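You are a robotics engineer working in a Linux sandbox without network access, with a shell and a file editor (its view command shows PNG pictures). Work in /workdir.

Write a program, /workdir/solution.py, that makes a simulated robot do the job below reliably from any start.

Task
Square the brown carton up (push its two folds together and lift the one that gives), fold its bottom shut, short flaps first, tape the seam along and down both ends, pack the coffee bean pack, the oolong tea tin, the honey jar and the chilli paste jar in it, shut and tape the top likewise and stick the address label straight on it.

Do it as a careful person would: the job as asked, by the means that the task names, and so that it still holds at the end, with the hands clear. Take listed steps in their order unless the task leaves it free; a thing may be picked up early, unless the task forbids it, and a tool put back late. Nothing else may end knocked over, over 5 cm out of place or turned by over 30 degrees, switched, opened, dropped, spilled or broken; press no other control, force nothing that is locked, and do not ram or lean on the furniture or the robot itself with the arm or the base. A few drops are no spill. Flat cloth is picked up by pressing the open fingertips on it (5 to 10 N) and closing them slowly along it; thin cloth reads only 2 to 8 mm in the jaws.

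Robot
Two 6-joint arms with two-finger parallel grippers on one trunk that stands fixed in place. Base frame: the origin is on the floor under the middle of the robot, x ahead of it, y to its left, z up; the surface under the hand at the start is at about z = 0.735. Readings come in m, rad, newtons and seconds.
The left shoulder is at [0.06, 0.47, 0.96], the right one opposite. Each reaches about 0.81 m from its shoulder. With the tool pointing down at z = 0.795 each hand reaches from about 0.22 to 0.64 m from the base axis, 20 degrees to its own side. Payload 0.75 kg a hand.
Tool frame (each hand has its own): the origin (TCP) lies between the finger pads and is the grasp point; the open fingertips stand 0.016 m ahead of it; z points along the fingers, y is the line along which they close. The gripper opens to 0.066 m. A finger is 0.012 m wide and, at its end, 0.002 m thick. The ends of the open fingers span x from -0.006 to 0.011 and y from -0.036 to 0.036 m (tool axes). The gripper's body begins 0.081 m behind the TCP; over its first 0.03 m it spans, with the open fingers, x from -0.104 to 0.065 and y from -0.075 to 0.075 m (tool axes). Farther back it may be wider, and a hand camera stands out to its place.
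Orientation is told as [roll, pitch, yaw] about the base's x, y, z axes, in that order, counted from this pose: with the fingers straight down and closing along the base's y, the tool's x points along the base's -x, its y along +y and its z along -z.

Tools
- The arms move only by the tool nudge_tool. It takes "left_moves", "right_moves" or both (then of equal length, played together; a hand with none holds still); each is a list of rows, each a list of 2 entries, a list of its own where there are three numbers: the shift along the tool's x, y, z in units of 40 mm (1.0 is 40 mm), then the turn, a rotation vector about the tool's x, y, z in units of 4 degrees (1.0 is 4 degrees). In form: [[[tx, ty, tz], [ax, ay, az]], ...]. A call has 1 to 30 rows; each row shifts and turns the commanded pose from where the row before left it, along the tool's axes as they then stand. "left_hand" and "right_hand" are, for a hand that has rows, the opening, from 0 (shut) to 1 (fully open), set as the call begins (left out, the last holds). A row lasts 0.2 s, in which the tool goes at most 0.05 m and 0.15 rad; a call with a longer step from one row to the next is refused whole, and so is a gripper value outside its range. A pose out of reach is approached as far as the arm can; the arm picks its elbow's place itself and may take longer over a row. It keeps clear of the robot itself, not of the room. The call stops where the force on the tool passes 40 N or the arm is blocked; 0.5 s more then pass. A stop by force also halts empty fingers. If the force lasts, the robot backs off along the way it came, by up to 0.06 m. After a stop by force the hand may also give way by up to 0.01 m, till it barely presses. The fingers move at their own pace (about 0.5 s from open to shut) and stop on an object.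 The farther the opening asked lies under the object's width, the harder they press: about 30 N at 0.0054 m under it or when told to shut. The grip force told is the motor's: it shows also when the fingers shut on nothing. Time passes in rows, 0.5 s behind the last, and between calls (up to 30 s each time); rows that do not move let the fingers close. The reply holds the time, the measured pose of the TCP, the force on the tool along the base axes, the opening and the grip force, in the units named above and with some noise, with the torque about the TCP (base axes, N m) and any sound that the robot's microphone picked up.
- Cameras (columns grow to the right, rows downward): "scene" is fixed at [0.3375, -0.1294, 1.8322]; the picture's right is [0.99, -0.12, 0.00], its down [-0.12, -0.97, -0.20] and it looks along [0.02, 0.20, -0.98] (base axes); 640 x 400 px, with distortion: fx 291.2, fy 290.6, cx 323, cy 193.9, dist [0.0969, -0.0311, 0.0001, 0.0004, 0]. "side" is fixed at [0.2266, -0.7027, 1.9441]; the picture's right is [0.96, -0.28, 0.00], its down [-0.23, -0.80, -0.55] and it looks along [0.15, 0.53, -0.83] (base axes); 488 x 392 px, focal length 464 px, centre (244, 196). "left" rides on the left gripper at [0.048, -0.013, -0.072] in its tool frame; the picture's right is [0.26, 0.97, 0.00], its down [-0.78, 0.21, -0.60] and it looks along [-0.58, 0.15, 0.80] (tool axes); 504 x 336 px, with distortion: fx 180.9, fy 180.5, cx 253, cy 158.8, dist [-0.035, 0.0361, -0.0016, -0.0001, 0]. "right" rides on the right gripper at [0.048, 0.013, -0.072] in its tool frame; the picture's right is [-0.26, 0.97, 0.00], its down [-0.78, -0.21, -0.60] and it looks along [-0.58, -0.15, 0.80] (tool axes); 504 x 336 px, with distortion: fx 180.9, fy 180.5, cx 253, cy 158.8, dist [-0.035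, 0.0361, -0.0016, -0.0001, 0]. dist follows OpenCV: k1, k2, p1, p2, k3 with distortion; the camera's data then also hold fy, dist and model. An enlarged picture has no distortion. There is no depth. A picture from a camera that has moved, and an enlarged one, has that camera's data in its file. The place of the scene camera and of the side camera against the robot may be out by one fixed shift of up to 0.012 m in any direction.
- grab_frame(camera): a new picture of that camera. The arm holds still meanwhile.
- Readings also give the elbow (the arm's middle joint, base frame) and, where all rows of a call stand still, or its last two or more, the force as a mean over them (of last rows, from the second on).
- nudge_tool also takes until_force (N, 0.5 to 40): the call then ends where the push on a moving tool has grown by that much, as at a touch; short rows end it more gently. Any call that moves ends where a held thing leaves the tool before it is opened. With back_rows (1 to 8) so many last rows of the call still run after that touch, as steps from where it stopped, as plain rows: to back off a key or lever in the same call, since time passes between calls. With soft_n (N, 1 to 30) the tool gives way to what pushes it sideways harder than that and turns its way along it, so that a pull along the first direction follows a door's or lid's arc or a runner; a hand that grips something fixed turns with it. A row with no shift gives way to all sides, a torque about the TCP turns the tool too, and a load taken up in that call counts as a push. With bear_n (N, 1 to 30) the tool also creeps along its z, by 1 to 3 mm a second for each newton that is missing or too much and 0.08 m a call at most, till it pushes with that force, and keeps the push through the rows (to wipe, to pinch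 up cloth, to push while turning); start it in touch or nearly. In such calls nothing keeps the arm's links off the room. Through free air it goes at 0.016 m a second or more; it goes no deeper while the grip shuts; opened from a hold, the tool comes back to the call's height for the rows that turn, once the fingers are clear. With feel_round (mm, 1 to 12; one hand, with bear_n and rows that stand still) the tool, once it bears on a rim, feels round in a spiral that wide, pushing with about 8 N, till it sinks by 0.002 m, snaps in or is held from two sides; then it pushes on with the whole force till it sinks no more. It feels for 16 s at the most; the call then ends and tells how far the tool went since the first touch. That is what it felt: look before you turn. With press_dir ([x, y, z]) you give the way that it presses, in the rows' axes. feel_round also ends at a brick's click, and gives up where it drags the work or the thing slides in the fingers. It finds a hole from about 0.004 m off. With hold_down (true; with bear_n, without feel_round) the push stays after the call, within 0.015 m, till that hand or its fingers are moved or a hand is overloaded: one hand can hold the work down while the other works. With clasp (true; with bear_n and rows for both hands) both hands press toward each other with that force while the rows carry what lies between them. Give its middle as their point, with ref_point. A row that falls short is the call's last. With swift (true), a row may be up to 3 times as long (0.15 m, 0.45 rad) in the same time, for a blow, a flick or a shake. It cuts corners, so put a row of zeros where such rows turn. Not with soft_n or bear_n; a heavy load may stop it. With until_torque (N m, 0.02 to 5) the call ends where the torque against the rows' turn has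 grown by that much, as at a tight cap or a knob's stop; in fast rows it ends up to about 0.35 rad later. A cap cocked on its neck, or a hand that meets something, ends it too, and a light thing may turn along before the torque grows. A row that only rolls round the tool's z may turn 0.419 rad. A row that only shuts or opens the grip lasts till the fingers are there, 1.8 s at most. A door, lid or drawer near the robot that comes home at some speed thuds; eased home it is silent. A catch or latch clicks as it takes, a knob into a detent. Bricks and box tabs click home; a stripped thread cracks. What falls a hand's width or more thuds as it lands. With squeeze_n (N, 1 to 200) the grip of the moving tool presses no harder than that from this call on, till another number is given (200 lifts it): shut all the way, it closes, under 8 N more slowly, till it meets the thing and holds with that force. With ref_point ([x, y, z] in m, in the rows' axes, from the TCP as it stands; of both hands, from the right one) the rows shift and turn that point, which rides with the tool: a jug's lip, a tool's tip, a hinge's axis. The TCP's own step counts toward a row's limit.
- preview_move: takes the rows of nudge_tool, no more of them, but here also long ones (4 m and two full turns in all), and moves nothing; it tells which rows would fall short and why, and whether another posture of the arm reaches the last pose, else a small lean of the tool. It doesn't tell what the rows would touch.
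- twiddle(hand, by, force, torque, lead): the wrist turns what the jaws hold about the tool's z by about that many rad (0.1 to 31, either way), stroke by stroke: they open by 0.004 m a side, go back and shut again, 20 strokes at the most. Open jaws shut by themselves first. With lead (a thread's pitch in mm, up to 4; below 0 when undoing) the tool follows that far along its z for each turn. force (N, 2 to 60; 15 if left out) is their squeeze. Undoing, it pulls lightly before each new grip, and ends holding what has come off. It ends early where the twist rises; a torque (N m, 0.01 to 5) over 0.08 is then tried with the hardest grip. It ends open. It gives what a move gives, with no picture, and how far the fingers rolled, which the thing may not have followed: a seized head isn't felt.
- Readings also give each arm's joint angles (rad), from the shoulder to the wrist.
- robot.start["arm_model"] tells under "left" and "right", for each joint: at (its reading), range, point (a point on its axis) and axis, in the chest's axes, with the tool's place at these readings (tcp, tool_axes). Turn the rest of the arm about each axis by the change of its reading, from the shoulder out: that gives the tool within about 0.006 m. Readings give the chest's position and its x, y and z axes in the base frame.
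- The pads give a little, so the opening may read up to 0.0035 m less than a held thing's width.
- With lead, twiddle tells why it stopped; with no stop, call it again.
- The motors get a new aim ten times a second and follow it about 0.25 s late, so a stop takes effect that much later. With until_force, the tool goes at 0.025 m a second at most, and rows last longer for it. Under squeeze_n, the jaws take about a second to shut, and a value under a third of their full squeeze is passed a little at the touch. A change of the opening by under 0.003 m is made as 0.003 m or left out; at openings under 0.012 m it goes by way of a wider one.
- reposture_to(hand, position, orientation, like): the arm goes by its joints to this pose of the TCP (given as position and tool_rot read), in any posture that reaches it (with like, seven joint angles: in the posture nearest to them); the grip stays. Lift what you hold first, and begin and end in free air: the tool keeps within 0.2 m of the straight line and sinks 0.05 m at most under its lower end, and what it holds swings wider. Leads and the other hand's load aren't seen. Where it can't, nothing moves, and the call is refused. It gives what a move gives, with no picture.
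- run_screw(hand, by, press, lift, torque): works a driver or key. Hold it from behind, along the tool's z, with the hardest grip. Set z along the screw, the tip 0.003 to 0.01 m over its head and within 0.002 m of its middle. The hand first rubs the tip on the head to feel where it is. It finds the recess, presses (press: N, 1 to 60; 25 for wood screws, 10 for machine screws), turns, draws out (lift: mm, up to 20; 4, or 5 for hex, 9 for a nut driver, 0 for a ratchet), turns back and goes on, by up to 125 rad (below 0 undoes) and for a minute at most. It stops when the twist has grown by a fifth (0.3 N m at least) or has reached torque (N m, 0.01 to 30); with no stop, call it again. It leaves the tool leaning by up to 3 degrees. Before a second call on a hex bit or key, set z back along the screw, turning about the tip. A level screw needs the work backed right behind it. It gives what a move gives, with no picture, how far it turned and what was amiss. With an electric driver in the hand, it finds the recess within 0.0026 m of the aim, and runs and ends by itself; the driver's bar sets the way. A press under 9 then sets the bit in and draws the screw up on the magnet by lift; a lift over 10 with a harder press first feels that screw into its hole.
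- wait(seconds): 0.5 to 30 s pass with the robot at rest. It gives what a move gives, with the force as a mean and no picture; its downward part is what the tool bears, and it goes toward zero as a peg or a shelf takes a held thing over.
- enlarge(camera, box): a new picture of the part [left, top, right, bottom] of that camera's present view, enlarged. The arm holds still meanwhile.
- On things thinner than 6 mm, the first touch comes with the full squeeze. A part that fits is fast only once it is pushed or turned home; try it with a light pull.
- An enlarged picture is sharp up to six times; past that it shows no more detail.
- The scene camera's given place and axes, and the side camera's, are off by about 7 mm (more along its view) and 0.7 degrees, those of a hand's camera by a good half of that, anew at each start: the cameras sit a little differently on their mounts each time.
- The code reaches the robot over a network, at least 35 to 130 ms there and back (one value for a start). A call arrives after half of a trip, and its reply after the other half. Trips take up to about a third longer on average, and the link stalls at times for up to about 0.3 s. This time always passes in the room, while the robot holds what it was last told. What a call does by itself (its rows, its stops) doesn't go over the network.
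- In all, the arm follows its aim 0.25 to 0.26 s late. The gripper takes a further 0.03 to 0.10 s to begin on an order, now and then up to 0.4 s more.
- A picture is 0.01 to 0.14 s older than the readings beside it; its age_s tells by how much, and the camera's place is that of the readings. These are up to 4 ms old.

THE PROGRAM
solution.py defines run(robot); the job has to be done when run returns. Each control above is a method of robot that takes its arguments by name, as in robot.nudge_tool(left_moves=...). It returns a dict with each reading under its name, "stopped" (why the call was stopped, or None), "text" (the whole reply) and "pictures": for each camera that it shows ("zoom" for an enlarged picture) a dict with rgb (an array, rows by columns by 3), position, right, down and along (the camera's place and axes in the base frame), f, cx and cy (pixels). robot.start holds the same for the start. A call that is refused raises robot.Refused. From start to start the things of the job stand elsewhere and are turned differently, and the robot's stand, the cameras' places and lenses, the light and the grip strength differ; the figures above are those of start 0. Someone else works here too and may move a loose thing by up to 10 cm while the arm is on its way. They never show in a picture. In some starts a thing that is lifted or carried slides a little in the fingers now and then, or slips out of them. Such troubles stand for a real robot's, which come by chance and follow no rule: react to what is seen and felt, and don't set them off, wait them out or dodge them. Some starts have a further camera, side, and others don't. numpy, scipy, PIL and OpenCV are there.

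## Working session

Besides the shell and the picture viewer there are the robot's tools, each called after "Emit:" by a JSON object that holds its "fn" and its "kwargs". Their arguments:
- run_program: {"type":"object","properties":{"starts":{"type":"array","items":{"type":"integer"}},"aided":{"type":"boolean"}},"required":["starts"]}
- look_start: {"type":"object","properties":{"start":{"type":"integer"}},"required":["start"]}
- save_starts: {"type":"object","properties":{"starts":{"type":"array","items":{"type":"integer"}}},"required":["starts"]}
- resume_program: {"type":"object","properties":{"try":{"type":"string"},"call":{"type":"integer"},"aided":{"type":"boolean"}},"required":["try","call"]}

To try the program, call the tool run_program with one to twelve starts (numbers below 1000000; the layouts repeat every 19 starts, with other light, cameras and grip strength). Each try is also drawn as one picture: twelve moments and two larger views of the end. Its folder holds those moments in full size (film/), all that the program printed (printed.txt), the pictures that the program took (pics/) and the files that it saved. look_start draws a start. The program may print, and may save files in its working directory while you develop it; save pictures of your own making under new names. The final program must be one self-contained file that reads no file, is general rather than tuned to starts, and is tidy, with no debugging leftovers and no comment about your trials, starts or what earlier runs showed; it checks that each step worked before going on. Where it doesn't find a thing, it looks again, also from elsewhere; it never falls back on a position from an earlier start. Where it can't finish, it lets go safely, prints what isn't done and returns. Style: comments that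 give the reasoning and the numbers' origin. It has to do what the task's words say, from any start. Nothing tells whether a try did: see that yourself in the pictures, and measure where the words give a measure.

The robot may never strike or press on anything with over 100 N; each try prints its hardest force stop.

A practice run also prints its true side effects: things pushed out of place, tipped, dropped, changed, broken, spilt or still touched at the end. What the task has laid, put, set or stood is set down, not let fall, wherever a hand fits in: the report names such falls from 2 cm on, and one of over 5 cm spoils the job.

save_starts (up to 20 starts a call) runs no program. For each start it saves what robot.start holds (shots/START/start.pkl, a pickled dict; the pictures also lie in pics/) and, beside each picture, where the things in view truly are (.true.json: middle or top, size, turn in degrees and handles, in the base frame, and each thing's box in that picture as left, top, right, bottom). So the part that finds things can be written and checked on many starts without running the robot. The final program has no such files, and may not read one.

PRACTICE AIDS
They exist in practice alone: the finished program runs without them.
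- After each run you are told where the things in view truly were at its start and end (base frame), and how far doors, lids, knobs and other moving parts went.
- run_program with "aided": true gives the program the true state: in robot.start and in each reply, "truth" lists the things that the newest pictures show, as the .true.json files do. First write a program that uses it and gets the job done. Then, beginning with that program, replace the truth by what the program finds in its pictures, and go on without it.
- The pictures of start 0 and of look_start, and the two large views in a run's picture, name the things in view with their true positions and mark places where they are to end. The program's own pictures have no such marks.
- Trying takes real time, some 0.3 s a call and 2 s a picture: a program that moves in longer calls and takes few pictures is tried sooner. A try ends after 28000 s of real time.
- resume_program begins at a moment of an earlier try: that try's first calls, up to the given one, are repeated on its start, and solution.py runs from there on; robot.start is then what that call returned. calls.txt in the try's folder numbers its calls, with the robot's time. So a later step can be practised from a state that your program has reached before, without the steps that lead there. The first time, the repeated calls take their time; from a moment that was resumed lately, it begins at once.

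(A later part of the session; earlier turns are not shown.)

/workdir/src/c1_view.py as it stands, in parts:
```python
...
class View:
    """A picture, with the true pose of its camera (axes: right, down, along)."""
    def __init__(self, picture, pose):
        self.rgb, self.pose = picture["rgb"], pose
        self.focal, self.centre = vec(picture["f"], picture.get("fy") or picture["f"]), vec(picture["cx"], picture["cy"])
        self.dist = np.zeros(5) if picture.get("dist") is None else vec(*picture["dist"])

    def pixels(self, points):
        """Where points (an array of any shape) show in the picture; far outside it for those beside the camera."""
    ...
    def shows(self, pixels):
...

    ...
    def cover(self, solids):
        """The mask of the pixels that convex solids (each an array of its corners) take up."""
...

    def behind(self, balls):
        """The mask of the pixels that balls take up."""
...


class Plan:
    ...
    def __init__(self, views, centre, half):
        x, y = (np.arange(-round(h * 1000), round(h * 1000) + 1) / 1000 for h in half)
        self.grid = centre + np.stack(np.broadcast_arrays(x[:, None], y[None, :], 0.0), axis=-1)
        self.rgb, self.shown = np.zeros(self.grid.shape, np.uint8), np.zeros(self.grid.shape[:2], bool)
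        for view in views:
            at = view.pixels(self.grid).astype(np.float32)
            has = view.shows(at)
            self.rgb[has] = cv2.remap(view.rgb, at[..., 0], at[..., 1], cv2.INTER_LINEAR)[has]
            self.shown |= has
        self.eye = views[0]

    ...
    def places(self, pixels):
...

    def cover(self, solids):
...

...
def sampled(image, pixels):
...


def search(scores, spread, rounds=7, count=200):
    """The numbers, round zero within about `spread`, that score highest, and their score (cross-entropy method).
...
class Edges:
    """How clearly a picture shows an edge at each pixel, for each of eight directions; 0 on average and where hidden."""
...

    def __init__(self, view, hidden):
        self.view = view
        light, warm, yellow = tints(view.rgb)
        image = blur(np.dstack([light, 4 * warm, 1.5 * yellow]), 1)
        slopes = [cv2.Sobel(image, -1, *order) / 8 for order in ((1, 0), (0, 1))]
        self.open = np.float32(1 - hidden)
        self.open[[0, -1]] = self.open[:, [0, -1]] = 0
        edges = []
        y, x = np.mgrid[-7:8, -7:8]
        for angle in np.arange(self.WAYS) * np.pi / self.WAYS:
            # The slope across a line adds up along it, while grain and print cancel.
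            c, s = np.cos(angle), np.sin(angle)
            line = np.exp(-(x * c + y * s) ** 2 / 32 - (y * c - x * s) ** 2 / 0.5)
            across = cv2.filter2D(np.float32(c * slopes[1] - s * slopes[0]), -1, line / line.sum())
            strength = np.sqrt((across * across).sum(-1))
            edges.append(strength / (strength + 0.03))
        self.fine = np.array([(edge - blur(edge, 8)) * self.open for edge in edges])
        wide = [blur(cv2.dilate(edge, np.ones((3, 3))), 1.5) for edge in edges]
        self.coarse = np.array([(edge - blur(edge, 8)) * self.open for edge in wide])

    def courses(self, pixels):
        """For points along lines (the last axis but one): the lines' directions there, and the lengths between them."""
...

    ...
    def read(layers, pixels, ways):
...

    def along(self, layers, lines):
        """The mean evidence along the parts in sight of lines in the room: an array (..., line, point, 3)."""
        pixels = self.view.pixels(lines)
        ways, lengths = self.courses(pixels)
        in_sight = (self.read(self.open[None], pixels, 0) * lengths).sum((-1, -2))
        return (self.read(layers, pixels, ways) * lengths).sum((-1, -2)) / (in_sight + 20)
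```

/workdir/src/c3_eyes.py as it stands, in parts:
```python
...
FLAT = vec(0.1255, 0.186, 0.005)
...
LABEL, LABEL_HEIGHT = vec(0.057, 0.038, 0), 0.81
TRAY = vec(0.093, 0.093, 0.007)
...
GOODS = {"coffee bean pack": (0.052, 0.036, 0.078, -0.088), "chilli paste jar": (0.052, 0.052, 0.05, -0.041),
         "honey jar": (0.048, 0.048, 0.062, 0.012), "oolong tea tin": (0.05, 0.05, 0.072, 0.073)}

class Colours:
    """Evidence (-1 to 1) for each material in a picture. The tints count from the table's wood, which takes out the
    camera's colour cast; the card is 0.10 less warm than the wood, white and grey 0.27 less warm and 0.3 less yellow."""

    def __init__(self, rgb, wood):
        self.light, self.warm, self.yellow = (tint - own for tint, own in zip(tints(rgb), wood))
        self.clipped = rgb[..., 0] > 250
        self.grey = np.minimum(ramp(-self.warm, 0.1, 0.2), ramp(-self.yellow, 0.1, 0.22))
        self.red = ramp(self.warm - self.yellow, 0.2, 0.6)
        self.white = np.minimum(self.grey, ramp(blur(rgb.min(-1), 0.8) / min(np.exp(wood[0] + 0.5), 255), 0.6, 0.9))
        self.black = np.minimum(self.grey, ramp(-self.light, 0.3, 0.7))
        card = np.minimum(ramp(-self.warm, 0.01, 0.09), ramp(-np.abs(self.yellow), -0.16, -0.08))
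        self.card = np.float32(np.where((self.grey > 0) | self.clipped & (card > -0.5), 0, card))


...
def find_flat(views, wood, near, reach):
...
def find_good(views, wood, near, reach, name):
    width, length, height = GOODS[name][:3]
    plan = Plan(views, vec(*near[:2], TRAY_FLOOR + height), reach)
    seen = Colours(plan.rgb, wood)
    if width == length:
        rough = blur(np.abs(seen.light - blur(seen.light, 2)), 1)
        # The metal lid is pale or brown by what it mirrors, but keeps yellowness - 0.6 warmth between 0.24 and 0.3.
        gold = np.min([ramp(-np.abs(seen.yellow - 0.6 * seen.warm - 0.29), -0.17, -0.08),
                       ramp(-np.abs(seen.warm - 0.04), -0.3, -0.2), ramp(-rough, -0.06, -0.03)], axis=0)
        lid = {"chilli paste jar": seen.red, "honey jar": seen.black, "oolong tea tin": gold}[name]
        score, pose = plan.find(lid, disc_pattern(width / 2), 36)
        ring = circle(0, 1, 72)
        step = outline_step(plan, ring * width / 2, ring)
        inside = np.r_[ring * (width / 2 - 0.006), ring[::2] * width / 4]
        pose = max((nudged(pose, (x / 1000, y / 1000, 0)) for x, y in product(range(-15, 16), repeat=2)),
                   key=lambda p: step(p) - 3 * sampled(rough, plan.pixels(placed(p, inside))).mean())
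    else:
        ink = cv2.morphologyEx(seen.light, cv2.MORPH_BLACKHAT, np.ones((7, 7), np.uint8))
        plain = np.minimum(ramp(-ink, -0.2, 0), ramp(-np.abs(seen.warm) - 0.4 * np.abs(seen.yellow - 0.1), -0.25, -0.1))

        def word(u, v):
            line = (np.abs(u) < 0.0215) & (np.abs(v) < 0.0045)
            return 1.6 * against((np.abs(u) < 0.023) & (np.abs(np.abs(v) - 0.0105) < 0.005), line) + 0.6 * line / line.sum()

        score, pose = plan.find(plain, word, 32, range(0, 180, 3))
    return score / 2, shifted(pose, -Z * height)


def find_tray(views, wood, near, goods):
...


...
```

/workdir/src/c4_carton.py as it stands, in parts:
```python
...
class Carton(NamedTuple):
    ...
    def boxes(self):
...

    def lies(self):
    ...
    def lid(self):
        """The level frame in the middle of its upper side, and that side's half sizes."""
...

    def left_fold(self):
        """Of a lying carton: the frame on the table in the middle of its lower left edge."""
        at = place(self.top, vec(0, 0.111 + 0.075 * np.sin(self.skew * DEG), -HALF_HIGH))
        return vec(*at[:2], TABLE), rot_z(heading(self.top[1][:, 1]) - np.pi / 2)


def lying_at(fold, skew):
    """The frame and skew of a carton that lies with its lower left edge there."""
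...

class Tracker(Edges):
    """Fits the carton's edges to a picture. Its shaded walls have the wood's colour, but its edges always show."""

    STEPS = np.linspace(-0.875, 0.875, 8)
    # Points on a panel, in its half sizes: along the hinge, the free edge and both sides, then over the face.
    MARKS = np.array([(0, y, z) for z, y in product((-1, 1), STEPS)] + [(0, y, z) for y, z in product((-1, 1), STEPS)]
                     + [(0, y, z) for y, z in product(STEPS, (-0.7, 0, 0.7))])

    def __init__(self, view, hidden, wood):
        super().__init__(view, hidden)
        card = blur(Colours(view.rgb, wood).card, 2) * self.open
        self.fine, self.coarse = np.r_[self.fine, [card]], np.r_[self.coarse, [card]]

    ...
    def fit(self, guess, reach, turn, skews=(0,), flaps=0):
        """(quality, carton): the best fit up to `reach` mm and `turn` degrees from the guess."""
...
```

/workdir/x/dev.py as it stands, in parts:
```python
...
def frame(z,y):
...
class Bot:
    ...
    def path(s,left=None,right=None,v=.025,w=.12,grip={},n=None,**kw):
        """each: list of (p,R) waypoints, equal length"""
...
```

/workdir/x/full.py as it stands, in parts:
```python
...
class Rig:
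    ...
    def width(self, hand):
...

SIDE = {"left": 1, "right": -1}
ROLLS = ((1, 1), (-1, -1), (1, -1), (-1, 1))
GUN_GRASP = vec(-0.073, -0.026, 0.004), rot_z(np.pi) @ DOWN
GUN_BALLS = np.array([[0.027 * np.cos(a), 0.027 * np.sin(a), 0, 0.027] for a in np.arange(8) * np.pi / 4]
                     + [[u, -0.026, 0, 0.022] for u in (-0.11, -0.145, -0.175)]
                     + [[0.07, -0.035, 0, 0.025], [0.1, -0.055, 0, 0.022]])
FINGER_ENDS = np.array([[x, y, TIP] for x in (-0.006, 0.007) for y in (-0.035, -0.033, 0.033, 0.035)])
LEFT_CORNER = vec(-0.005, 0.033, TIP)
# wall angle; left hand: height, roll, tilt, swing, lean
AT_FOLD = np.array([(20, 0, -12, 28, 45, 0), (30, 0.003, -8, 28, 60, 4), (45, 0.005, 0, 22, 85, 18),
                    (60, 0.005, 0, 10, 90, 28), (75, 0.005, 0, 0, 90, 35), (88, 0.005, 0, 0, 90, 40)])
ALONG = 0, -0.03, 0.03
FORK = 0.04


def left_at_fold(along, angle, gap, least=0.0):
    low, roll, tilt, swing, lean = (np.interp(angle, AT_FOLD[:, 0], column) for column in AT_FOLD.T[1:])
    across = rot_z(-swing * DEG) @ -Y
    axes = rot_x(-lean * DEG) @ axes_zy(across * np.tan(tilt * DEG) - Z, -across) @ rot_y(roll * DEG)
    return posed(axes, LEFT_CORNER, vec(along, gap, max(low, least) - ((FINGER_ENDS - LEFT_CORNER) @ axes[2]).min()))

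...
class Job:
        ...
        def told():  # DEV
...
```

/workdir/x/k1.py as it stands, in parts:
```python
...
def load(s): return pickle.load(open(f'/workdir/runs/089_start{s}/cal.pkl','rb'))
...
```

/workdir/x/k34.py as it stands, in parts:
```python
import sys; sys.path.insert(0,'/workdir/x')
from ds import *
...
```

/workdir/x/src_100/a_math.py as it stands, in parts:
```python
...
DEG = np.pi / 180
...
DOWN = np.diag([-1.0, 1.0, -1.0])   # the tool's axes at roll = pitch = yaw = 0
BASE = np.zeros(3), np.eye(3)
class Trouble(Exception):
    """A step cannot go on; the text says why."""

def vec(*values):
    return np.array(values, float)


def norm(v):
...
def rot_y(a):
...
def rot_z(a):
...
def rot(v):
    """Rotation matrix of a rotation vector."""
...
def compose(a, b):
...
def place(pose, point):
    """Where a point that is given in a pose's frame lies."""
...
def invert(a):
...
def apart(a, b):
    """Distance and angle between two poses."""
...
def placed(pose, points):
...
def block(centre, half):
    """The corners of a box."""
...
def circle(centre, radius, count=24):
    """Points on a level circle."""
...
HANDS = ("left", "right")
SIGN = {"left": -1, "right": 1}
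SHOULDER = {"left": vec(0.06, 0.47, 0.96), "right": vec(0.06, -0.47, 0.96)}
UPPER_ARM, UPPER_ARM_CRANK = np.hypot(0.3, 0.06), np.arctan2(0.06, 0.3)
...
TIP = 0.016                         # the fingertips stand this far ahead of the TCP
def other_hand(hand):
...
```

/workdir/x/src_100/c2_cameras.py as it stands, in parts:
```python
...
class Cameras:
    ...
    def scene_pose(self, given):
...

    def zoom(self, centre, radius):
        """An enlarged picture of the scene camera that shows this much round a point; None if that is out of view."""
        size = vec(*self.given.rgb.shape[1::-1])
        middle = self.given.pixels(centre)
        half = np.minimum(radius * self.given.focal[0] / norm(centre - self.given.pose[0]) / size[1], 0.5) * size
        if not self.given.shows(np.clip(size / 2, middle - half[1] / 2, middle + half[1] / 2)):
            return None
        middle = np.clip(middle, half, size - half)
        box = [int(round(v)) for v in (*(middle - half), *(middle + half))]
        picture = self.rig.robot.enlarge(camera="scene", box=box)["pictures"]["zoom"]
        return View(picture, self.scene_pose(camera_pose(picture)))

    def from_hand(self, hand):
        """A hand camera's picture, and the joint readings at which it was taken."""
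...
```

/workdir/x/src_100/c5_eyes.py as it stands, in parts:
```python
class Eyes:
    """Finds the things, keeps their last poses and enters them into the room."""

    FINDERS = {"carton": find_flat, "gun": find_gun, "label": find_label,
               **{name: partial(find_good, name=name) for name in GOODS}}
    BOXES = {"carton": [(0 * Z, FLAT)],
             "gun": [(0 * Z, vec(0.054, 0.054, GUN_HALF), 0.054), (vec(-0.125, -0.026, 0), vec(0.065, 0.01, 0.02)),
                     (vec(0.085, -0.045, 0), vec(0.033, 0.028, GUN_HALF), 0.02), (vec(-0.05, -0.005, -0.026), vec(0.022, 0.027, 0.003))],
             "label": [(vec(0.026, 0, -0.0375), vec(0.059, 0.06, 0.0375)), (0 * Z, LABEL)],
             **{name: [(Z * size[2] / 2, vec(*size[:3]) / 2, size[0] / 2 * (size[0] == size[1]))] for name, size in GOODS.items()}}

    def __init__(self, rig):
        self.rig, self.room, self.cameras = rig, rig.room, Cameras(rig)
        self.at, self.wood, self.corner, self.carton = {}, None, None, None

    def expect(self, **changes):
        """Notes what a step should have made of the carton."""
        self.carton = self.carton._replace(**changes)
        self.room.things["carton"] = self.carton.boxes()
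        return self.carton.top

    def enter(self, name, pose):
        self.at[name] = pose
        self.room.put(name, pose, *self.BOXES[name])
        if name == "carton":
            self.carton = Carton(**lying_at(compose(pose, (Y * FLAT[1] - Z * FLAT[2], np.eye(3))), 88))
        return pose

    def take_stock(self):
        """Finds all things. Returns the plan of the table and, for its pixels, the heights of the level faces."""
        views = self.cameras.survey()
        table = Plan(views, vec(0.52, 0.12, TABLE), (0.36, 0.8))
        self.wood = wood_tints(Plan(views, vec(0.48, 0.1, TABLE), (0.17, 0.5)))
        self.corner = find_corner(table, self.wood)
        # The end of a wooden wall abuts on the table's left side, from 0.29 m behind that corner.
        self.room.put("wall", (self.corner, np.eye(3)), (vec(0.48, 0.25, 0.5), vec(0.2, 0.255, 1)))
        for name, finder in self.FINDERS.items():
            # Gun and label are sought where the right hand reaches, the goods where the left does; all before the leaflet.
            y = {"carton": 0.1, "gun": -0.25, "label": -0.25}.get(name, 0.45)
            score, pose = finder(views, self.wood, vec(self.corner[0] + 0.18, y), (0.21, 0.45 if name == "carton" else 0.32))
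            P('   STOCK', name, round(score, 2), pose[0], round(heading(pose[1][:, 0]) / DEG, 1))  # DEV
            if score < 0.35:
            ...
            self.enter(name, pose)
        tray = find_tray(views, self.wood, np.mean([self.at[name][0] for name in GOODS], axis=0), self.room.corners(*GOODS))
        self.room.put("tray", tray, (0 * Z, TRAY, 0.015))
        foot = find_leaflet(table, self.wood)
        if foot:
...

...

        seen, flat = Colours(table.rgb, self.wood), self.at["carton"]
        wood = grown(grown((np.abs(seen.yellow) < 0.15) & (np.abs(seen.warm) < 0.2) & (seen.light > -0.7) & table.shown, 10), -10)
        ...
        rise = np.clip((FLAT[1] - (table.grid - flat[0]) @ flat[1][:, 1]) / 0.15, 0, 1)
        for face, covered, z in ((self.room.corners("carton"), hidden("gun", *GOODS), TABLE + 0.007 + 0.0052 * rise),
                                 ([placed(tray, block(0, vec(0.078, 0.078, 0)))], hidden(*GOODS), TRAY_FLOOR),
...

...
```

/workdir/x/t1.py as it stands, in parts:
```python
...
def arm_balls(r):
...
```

View /workdir/v/m.png

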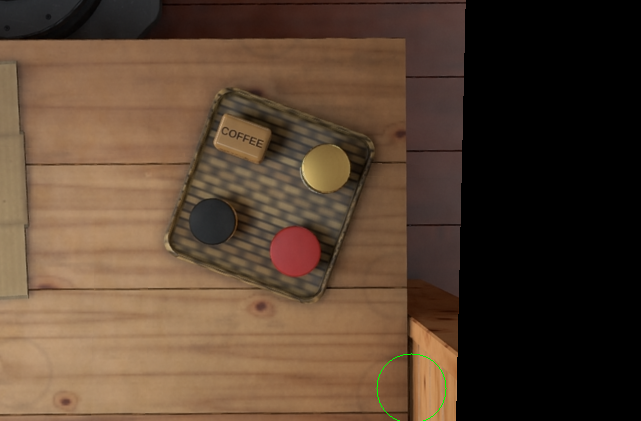

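```bash
cd /workdir && python3 - <<'E'
def sub(f,*pairs):
    s=open(f).read()
    for a,b in zip(pairs[::2],pairs[1::2]):
        assert s.count(a)==1,(f,s.count(a),a[:60]); s=s.replace(a,b)
    open(f,'w').write(s)
import inspect; open('x/sub.py','w').write('''def sub(f,*pairs):
    f='/workdir/'+f; s=open(f).read()
    for a,b in zip(pairs[::2],pairs[1::2]):
        if '<<>>' in a:
            p,q=a.split('<<>>'); assert s.count(p)==1,(f,s.count(p),p[:60]); i=s.index(p); j=s.index(q,i+len(p)) if q else len(s); s=s[:i]+b+s[j:]
        else: assert s.count(a)==1,(f,s.count(a),a[:60]); s=s.replace(a,b)
    open(f,'w').write(s)
''')
E
cat > /tmp/p1.py <<'E'
import sys; sys.path.insert(0,'/workdir/x')
from sub import sub
sub('src/c1_view.py',
'''else vec(*picture["dist"])
''','''else vec(*picture["dist"])
        self.hidden = np.zeros(self.rgb.shape[:2], np.uint8)       # where something known stands in the way
''',
'''            has = view.shows(at)
            self.rgb[has] = cv2.remap(view.rgb, at[..., 0], at[..., 1], cv2.INTER_LINEAR)[has]
            self.shown |= has
''','''            has = view.shows(at)
            self.rgb[has] = cv2.remap(view.rgb, at[..., 0], at[..., 1], cv2.INTER_LINEAR)[has]
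            self.shown |= has & (cv2.remap(view.hidden, at[..., 0], at[..., 1], cv2.INTER_NEAREST) == 0)
''',
'def __init__(self, view, hidden):','def __init__(self, view):','np.float32(1 - hidden)','np.float32(1 - view.hidden)',
'''    def along(self, layers, lines):<<>>''','''    def along(self, layers, lines):
        """The mean evidence along the parts in sight of lines in the room: an array (..., line, point, 3)."""
        pixels = self.view.pixels(lines)
        ways, lengths = self.courses(pixels)
        in_sight = (self.read(self.open[None], pixels, 0) * lengths).sum((-1, -2))
        return (self.read(layers, pixels, ways) * lengths).sum((-1, -2)) / (in_sight + 20)

    def best(self, lines_of, tried, spread):
        """(evidence, numbers): the numbers, near one of those tried, for which lines_of(numbers) fit best."""
        found = []
        for index in np.argsort(-self.along(self.coarse, np.array([lines_of(numbers) for numbers in tried])))[:3]:
            numbers = tried[index]
            for layers, steps in ((self.coarse, spread), (self.fine, spread / 2)):
                lines = lines_of(numbers)
                slopes = np.array([lines_of(numbers + step) - lines for step in np.diag(steps)])
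                change, value = search(lambda c: self.along(layers, lines + np.tensordot(c, slopes, 1)) - 0.0003 * (c * c).sum(1),
                                       np.ones(len(steps)))
                numbers = numbers + change * steps
            found.append((value, numbers))
        return max(found, key=lambda pair: pair[0])
''')
sub('src/c4_carton.py','''def __init__(self, view, hidden, wood):
        super().__init__(view, hidden)''','''def __init__(self, view, wood):
        super().__init__(view)''')
sub('src/c3_eyes.py',
'''        ink = cv2.morphologyEx(seen.light, cv2.MORPH_BLACKHAT, np.ones((7, 7), np.uint8))
''','''        # The pack is known by the word on its top: dark marks, unlike those that run on as joints in the wood do.
        ink = cv2.morphologyEx(seen.light, cv2.MORPH_BLACKHAT, np.ones((7, 7), np.uint8))
        rulers = [cv2.line(np.zeros((25, 25), np.uint8), *np.int32([12.5 + way[:2], 12.5 - way[:2]]).tolist(), 1) for way in circle(0, 12, 32)[:16]]
        ink -= np.max([cv2.morphologyEx(ink, cv2.MORPH_OPEN, ruler) for ruler in rulers], axis=0)
''',
'''class Colours:''','''GUN_GRASP = vec(-0.073, -0.026, 0.004), rot_z(np.pi) @ DOWN
# The rims that the hand's camera sees of the held gun: the hub's, and the tape roll's upper and lower one.
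GUN_RIMS = np.array([[rot_z(angle * DEG) @ vec(radius, 0, z) for angle in np.linspace(*arc, 24)]
                     for radius, z, arc in ((0.0363, 0.025, (110, 280)), (0.0524, 0.024, (110, 280)), (0.0524, -0.024, (165, 205)))])


def outline(name):
    """Lines round a thing's top, in its own frame."""
    if name == "gun":
        return np.array([circle(Z * 0.025, 0.0363), circle(Z * 0.024, 0.0524)])
    half, z = (LABEL, 0) if name == "label" else (vec(*GOODS[name][:2], 0) / 2, GOODS[name][2])
    if half[0] == half[1]:
        return circle(Z * z, half[0])[None]
    corners = half * np.array([(1, 1, 0), (-1, 1, 0), (-1, -1, 0), (1, -1, 0)]) + Z * z
    return np.linspace(corners, np.roll(corners, 1, 0), 12, axis=1)[:, 1:-1]


class Colours:''')
sub('src/c5_eyes.py',
'''        self.at, self.wood, self.corner, self.carton = {}, None, None, None
''','''        self.at, self.wood, self.corner = {}, None, None
        self.carton, self.others = None, []     # the carton as it should be, and as it may be if a step has gone wrong
        self.quality = 0.0                      # how well its edges showed at the last look
''',
'''            y = {"carton": 0.1, "gun": -0.25, "label": -0.25}.get(name, 0.45)
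''','''            y = {"carton": 0.1, "gun": -0.25, "label": -0.25}.get(name, min(0.45, self.corner[1] - 0.2))
''',
'''        tray = find_tray(views, self.wood, np.mean([self.at[name][0] for name in GOODS], axis=0), self.room.corners(*GOODS))
        self.room.put("tray", tray, (0 * Z, TRAY, 0.015))
''','''        tray = self.enter_tray(views)
''',
'''    def find(self, name):<<>>''','''    def enter_tray(self, views):
        middle = np.mean([self.at[name][0] for name in GOODS], axis=0)
        tray = find_tray(views, self.wood, middle, self.room.corners(*GOODS))
        self.room.put("tray", tray, (0 * Z, TRAY, 0.015))
        return tray

    def scene(self, centre, radius):
        """An enlarged picture of the scene camera, with the arms masked out."""
        view = self.cameras.zoom(centre, radius)
        if view is None:
            raise Trouble("something has got out of the scene camera's view")
        view.hidden = view.behind(np.concatenate([self.rig.arm_balls(hand) for hand in HANDS]))
        return view

    def close_up(self, hand):
        """A hand camera's picture, with its own fingers and the other arm masked out."""
        view, q = self.cameras.from_hand(hand)
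        tool, half = self.rig.arms[hand].tool(q), self.rig.width(hand) / 2
        finger = np.r_[block(vec(0, half + 0.002, TIP), vec(0.007, 0.003, 0)), block(vec(0, half + 0.012, -0.04), vec(0.02, 0.013, 0))]
        view.hidden = view.cover([placed(tool, finger * vec(1, side, 1)) for side in (1, -1)]) | view.behind(self.rig.arm_balls(other_hand(hand)))
        return view

    def hides(self, balls, name):
        """The share of a thing that balls hide from the scene camera."""
        view = self.cameras.whole()
        thing = view.cover(self.room.corners(name))
        return (thing & view.behind(balls)).sum() / max(thing.sum(), 1)

    def view_of(self, name, wide):
        """A picture of the scene camera round a thing; if wide, as far as someone may have moved it."""
        if name == "carton":
            return self.scene(place(self.carton.top, -Z * 0.04), 0.36 if wide else 0.25)
        view = self.scene(self.at[name][0], (0.28 if name == "gun" else 0.2) if wide else 0.17)
        view.hidden |= view.cover(self.room.corners("carton"))
        return view

    def find(self, name, view, wide, wood=None):
        """Looks for a thing in a picture, near its last place or widely round it. Enters it if it is there."""
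        wood = wood or self.wood
        if name == "carton":
            return self.find_carton(view, wide, wood)
        near = self.at[name][0]
        reach = (0.24 if name == "gun" else 0.17) if wide else 0.08
        score, pose = self.FINDERS[name]([view], wood, near, (reach + 0.1 * (name == "gun"),) * 2)
        self.told(name, view, score, pose, wide)  # DEV
        if score > 0.55:        # true finds score 0.67 to 1, chance ones under 0.45
            self.enter(name, pose)
        return score > 0.55

    def find_carton(self, view, wide, wood):
        tracker, fits = Tracker(view, wood), []
        for guess in [self.carton] + self.others:
            fits.append(tracker.fit(guess, *((132, 45) if wide else (36, 12)), (-8, 0, 8) if guess.lies() else (0,), 24 * (not guess.lies())))
        quality, carton = max(fits, key=lambda fit: fit[0])
        if carton.skew > 83:
            score, flat = find_flat([view], wood, carton.lid()[0][0], (0.3, 0.35))
            carton, quality = flat_carton(flat), max(quality, 0.2) * (score > 0.8)
        self.told("carton", view, quality, carton, wide, [round(fit[0], 2) for fit in fits])  # DEV
        if quality < 0.17:
            return False
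        self.carton, self.others, self.quality = carton, [], tracker.quality(carton)
        self.expect()
        self.review(tracker)
        return True

    def in_place(self, name, edges):
        """Whether a picture shows the outline of a small thing within 6 mm of where it was."""
        lines = placed(self.at[name], outline(name))
        tried = np.array(list(product(np.arange(-5, 6) * 0.003, repeat=2)))
        evidence, shift = edges.best(lambda numbers: lines + vec(*numbers, 0), tried, vec(0.002, 0.002))
        self.seen = name, round(evidence, 2), np.round(shift * 1000)  # DEV
        return evidence > 0.07 and norm(shift) < 0.006

    def review(self, edges):
        """Finds those of the carton's neighbours anew that a picture of it does not show in their places."""
        view, found = edges.view, []
        hidden = view.hidden | view.cover(self.room.corners("carton"))
        for name in [name for name in self.at if name in self.room.things]:
            pixels = view.pixels(placed(self.at[name], outline(name)))
            if view.shows(pixels).all() and not sampled(hidden, pixels).any() and not self.in_place(name, edges):
                P('   REVIEW', *self.seen)  # DEV
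                found.append(self.find(name, self.view_of(name, True), True) and name in GOODS)
        if sum(found) > 1 and all(name in self.room.things for name in GOODS):
            self.enter_tray([self.scene(self.at["honey jar"][0], 0.25)])

    def moved(self, name, hand):
        """Whether a thing is no longer where it was, now that the hand has come up to it and hides part of it."""
        if name != "carton":
            view = self.close_up(hand)
            out = not self.in_place(name, Edges(view))  # DEV
            self.told_moved(name, view, out, *self.seen[1:])  # DEV
            return not self.in_place(name, Edges(view))
        view = self.view_of(name, False)
        quality, carton = Tracker(view, self.wood).fit(self.carton, 32, 6)
        distance, angle = apart(carton.lid()[0], self.carton.lid()[0])
        self.told_moved(name, view, quality < 0.55 * self.quality or distance > 0.008 or angle > 4 * DEG, round(quality, 2), round(self.quality, 2), round(distance * 1000), round(angle / DEG, 1))  # DEV
        return quality < 0.55 * self.quality or distance > 0.008 or angle > 4 * DEG

    def gun_in_hand(self):
        """The tool's pose in the frame of the gun, which droops, slides and wobbles between the fingers."""
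        view, q = self.cameras.from_hand("right")
        tool = self.rig.arms["right"].tool(q)

        def grasp(numbers):
            droop, along, up, *wobble = numbers
            return GUN_GRASP[0] + vec(along, 0, up), rot_y(-droop) @ GUN_GRASP[1] @ rot(vec(wobble[0], 0, wobble[1]))

        tried = np.array(list(product(np.arange(0, 60, 3) * DEG, np.arange(-5, 3) * 0.003, np.arange(-2, 4) * 0.003, [0], [0])))
        evidence, numbers = Edges(view).best(lambda numbers: placed(compose(tool, invert(grasp(numbers))), GUN_RIMS),
                                             tried, vec(2 * DEG, 0.002, 0.002, 2 * DEG, 2 * DEG))
        self.told_gun(view, evidence, numbers, grasp(numbers))  # DEV
        if evidence < 0.15:     # it scores 0.22 to 0.38
            raise Trouble("the tape gun does not sit in the hand as it should")
        return grasp(numbers)
''',
'''        self.at[name] = pose
        self.room.put(name, pose, *self.BOXES[name])
        if name == "carton":
            self.carton = Carton(**lying_at(compose(pose, (Y * FLAT[1] - Z * FLAT[2], np.eye(3))), 88))
        return pose
''','''        if name == "carton":
            self.expect(**flat_carton(pose)._asdict())
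        else:
            self.at[name] = pose
            self.room.put(name, pose, *self.BOXES[name])
''',
'''    BOXES = {"carton": [(0 * Z, FLAT)],
             "gun"''','''    BOXES = {"gun"''',
'self.carton, self.others = None, []     #','self.carton, self.others = Carton(BASE), []     #',
'''        self.carton = self.carton._replace(**changes)
        self.room.things["carton"] = self.carton.boxes()
        return self.carton.top
''','''        self.carton = self.carton._replace(**changes)
        self.room.things["carton"] = self.carton.boxes()
''',
'seen, flat = Colours(table.rgb, self.wood), self.at["carton"]','seen, flat = Colours(table.rgb, self.wood), self.carton.flat()',
'((self.room.corners("carton"), hidden("gun"','(([placed(flat, block(0, FLAT))], hidden("gun"')
sub('src/c4_carton.py','''class Tracker(Edges):''','''def flat_carton(middle):
    return Carton(**lying_at(compose(middle, (Y * FLAT[1] - Z * FLAT[2], np.eye(3))), 88))


class Tracker(Edges):''','''    def left_fold(self):''','''    def flat(self):
        """Of a flat carton: the frame in its middle."""
        return compose(self.left_fold(), (Z * FLAT[2] - Y * FLAT[1], np.eye(3)))

    def left_fold(self):''')
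sub('src/c2_cameras.py','''    def zoom(self, centre''','''    def whole(self):
        """The scene camera's first picture, for its lens and its true pose."""
        return View(self.rig.robot.start["pictures"]["scene"], self.scene_pose(self.given.pose))

    def zoom(self, centre''')
sub('src/a_math.py','''def vec(''','''class Slip(Trouble):
    """A thing has left the fingers."""


def vec(''','''SIGN = {"left": -1, "right": 1}
''','''SIDE = {"left": 1, "right": -1}
SIGN = {"left": -1, "right": 1}
''')
E
python3 /tmp/p1.py && python3 - <<'E'
import json
d=json.load(open('/workdir/shots/1/pics/000_scene.true.json')); print(list(d)[:5])
import glob,pickle
E
python3 - <<'E'
import pickle,glob
print([ (i) for i in pickle.load(open('/workdir/shots/0/start.pkl','rb'))['pictures']])
E
```

```text
['time_s', 'things']
['scene', 'right', 'left', 'side']
```

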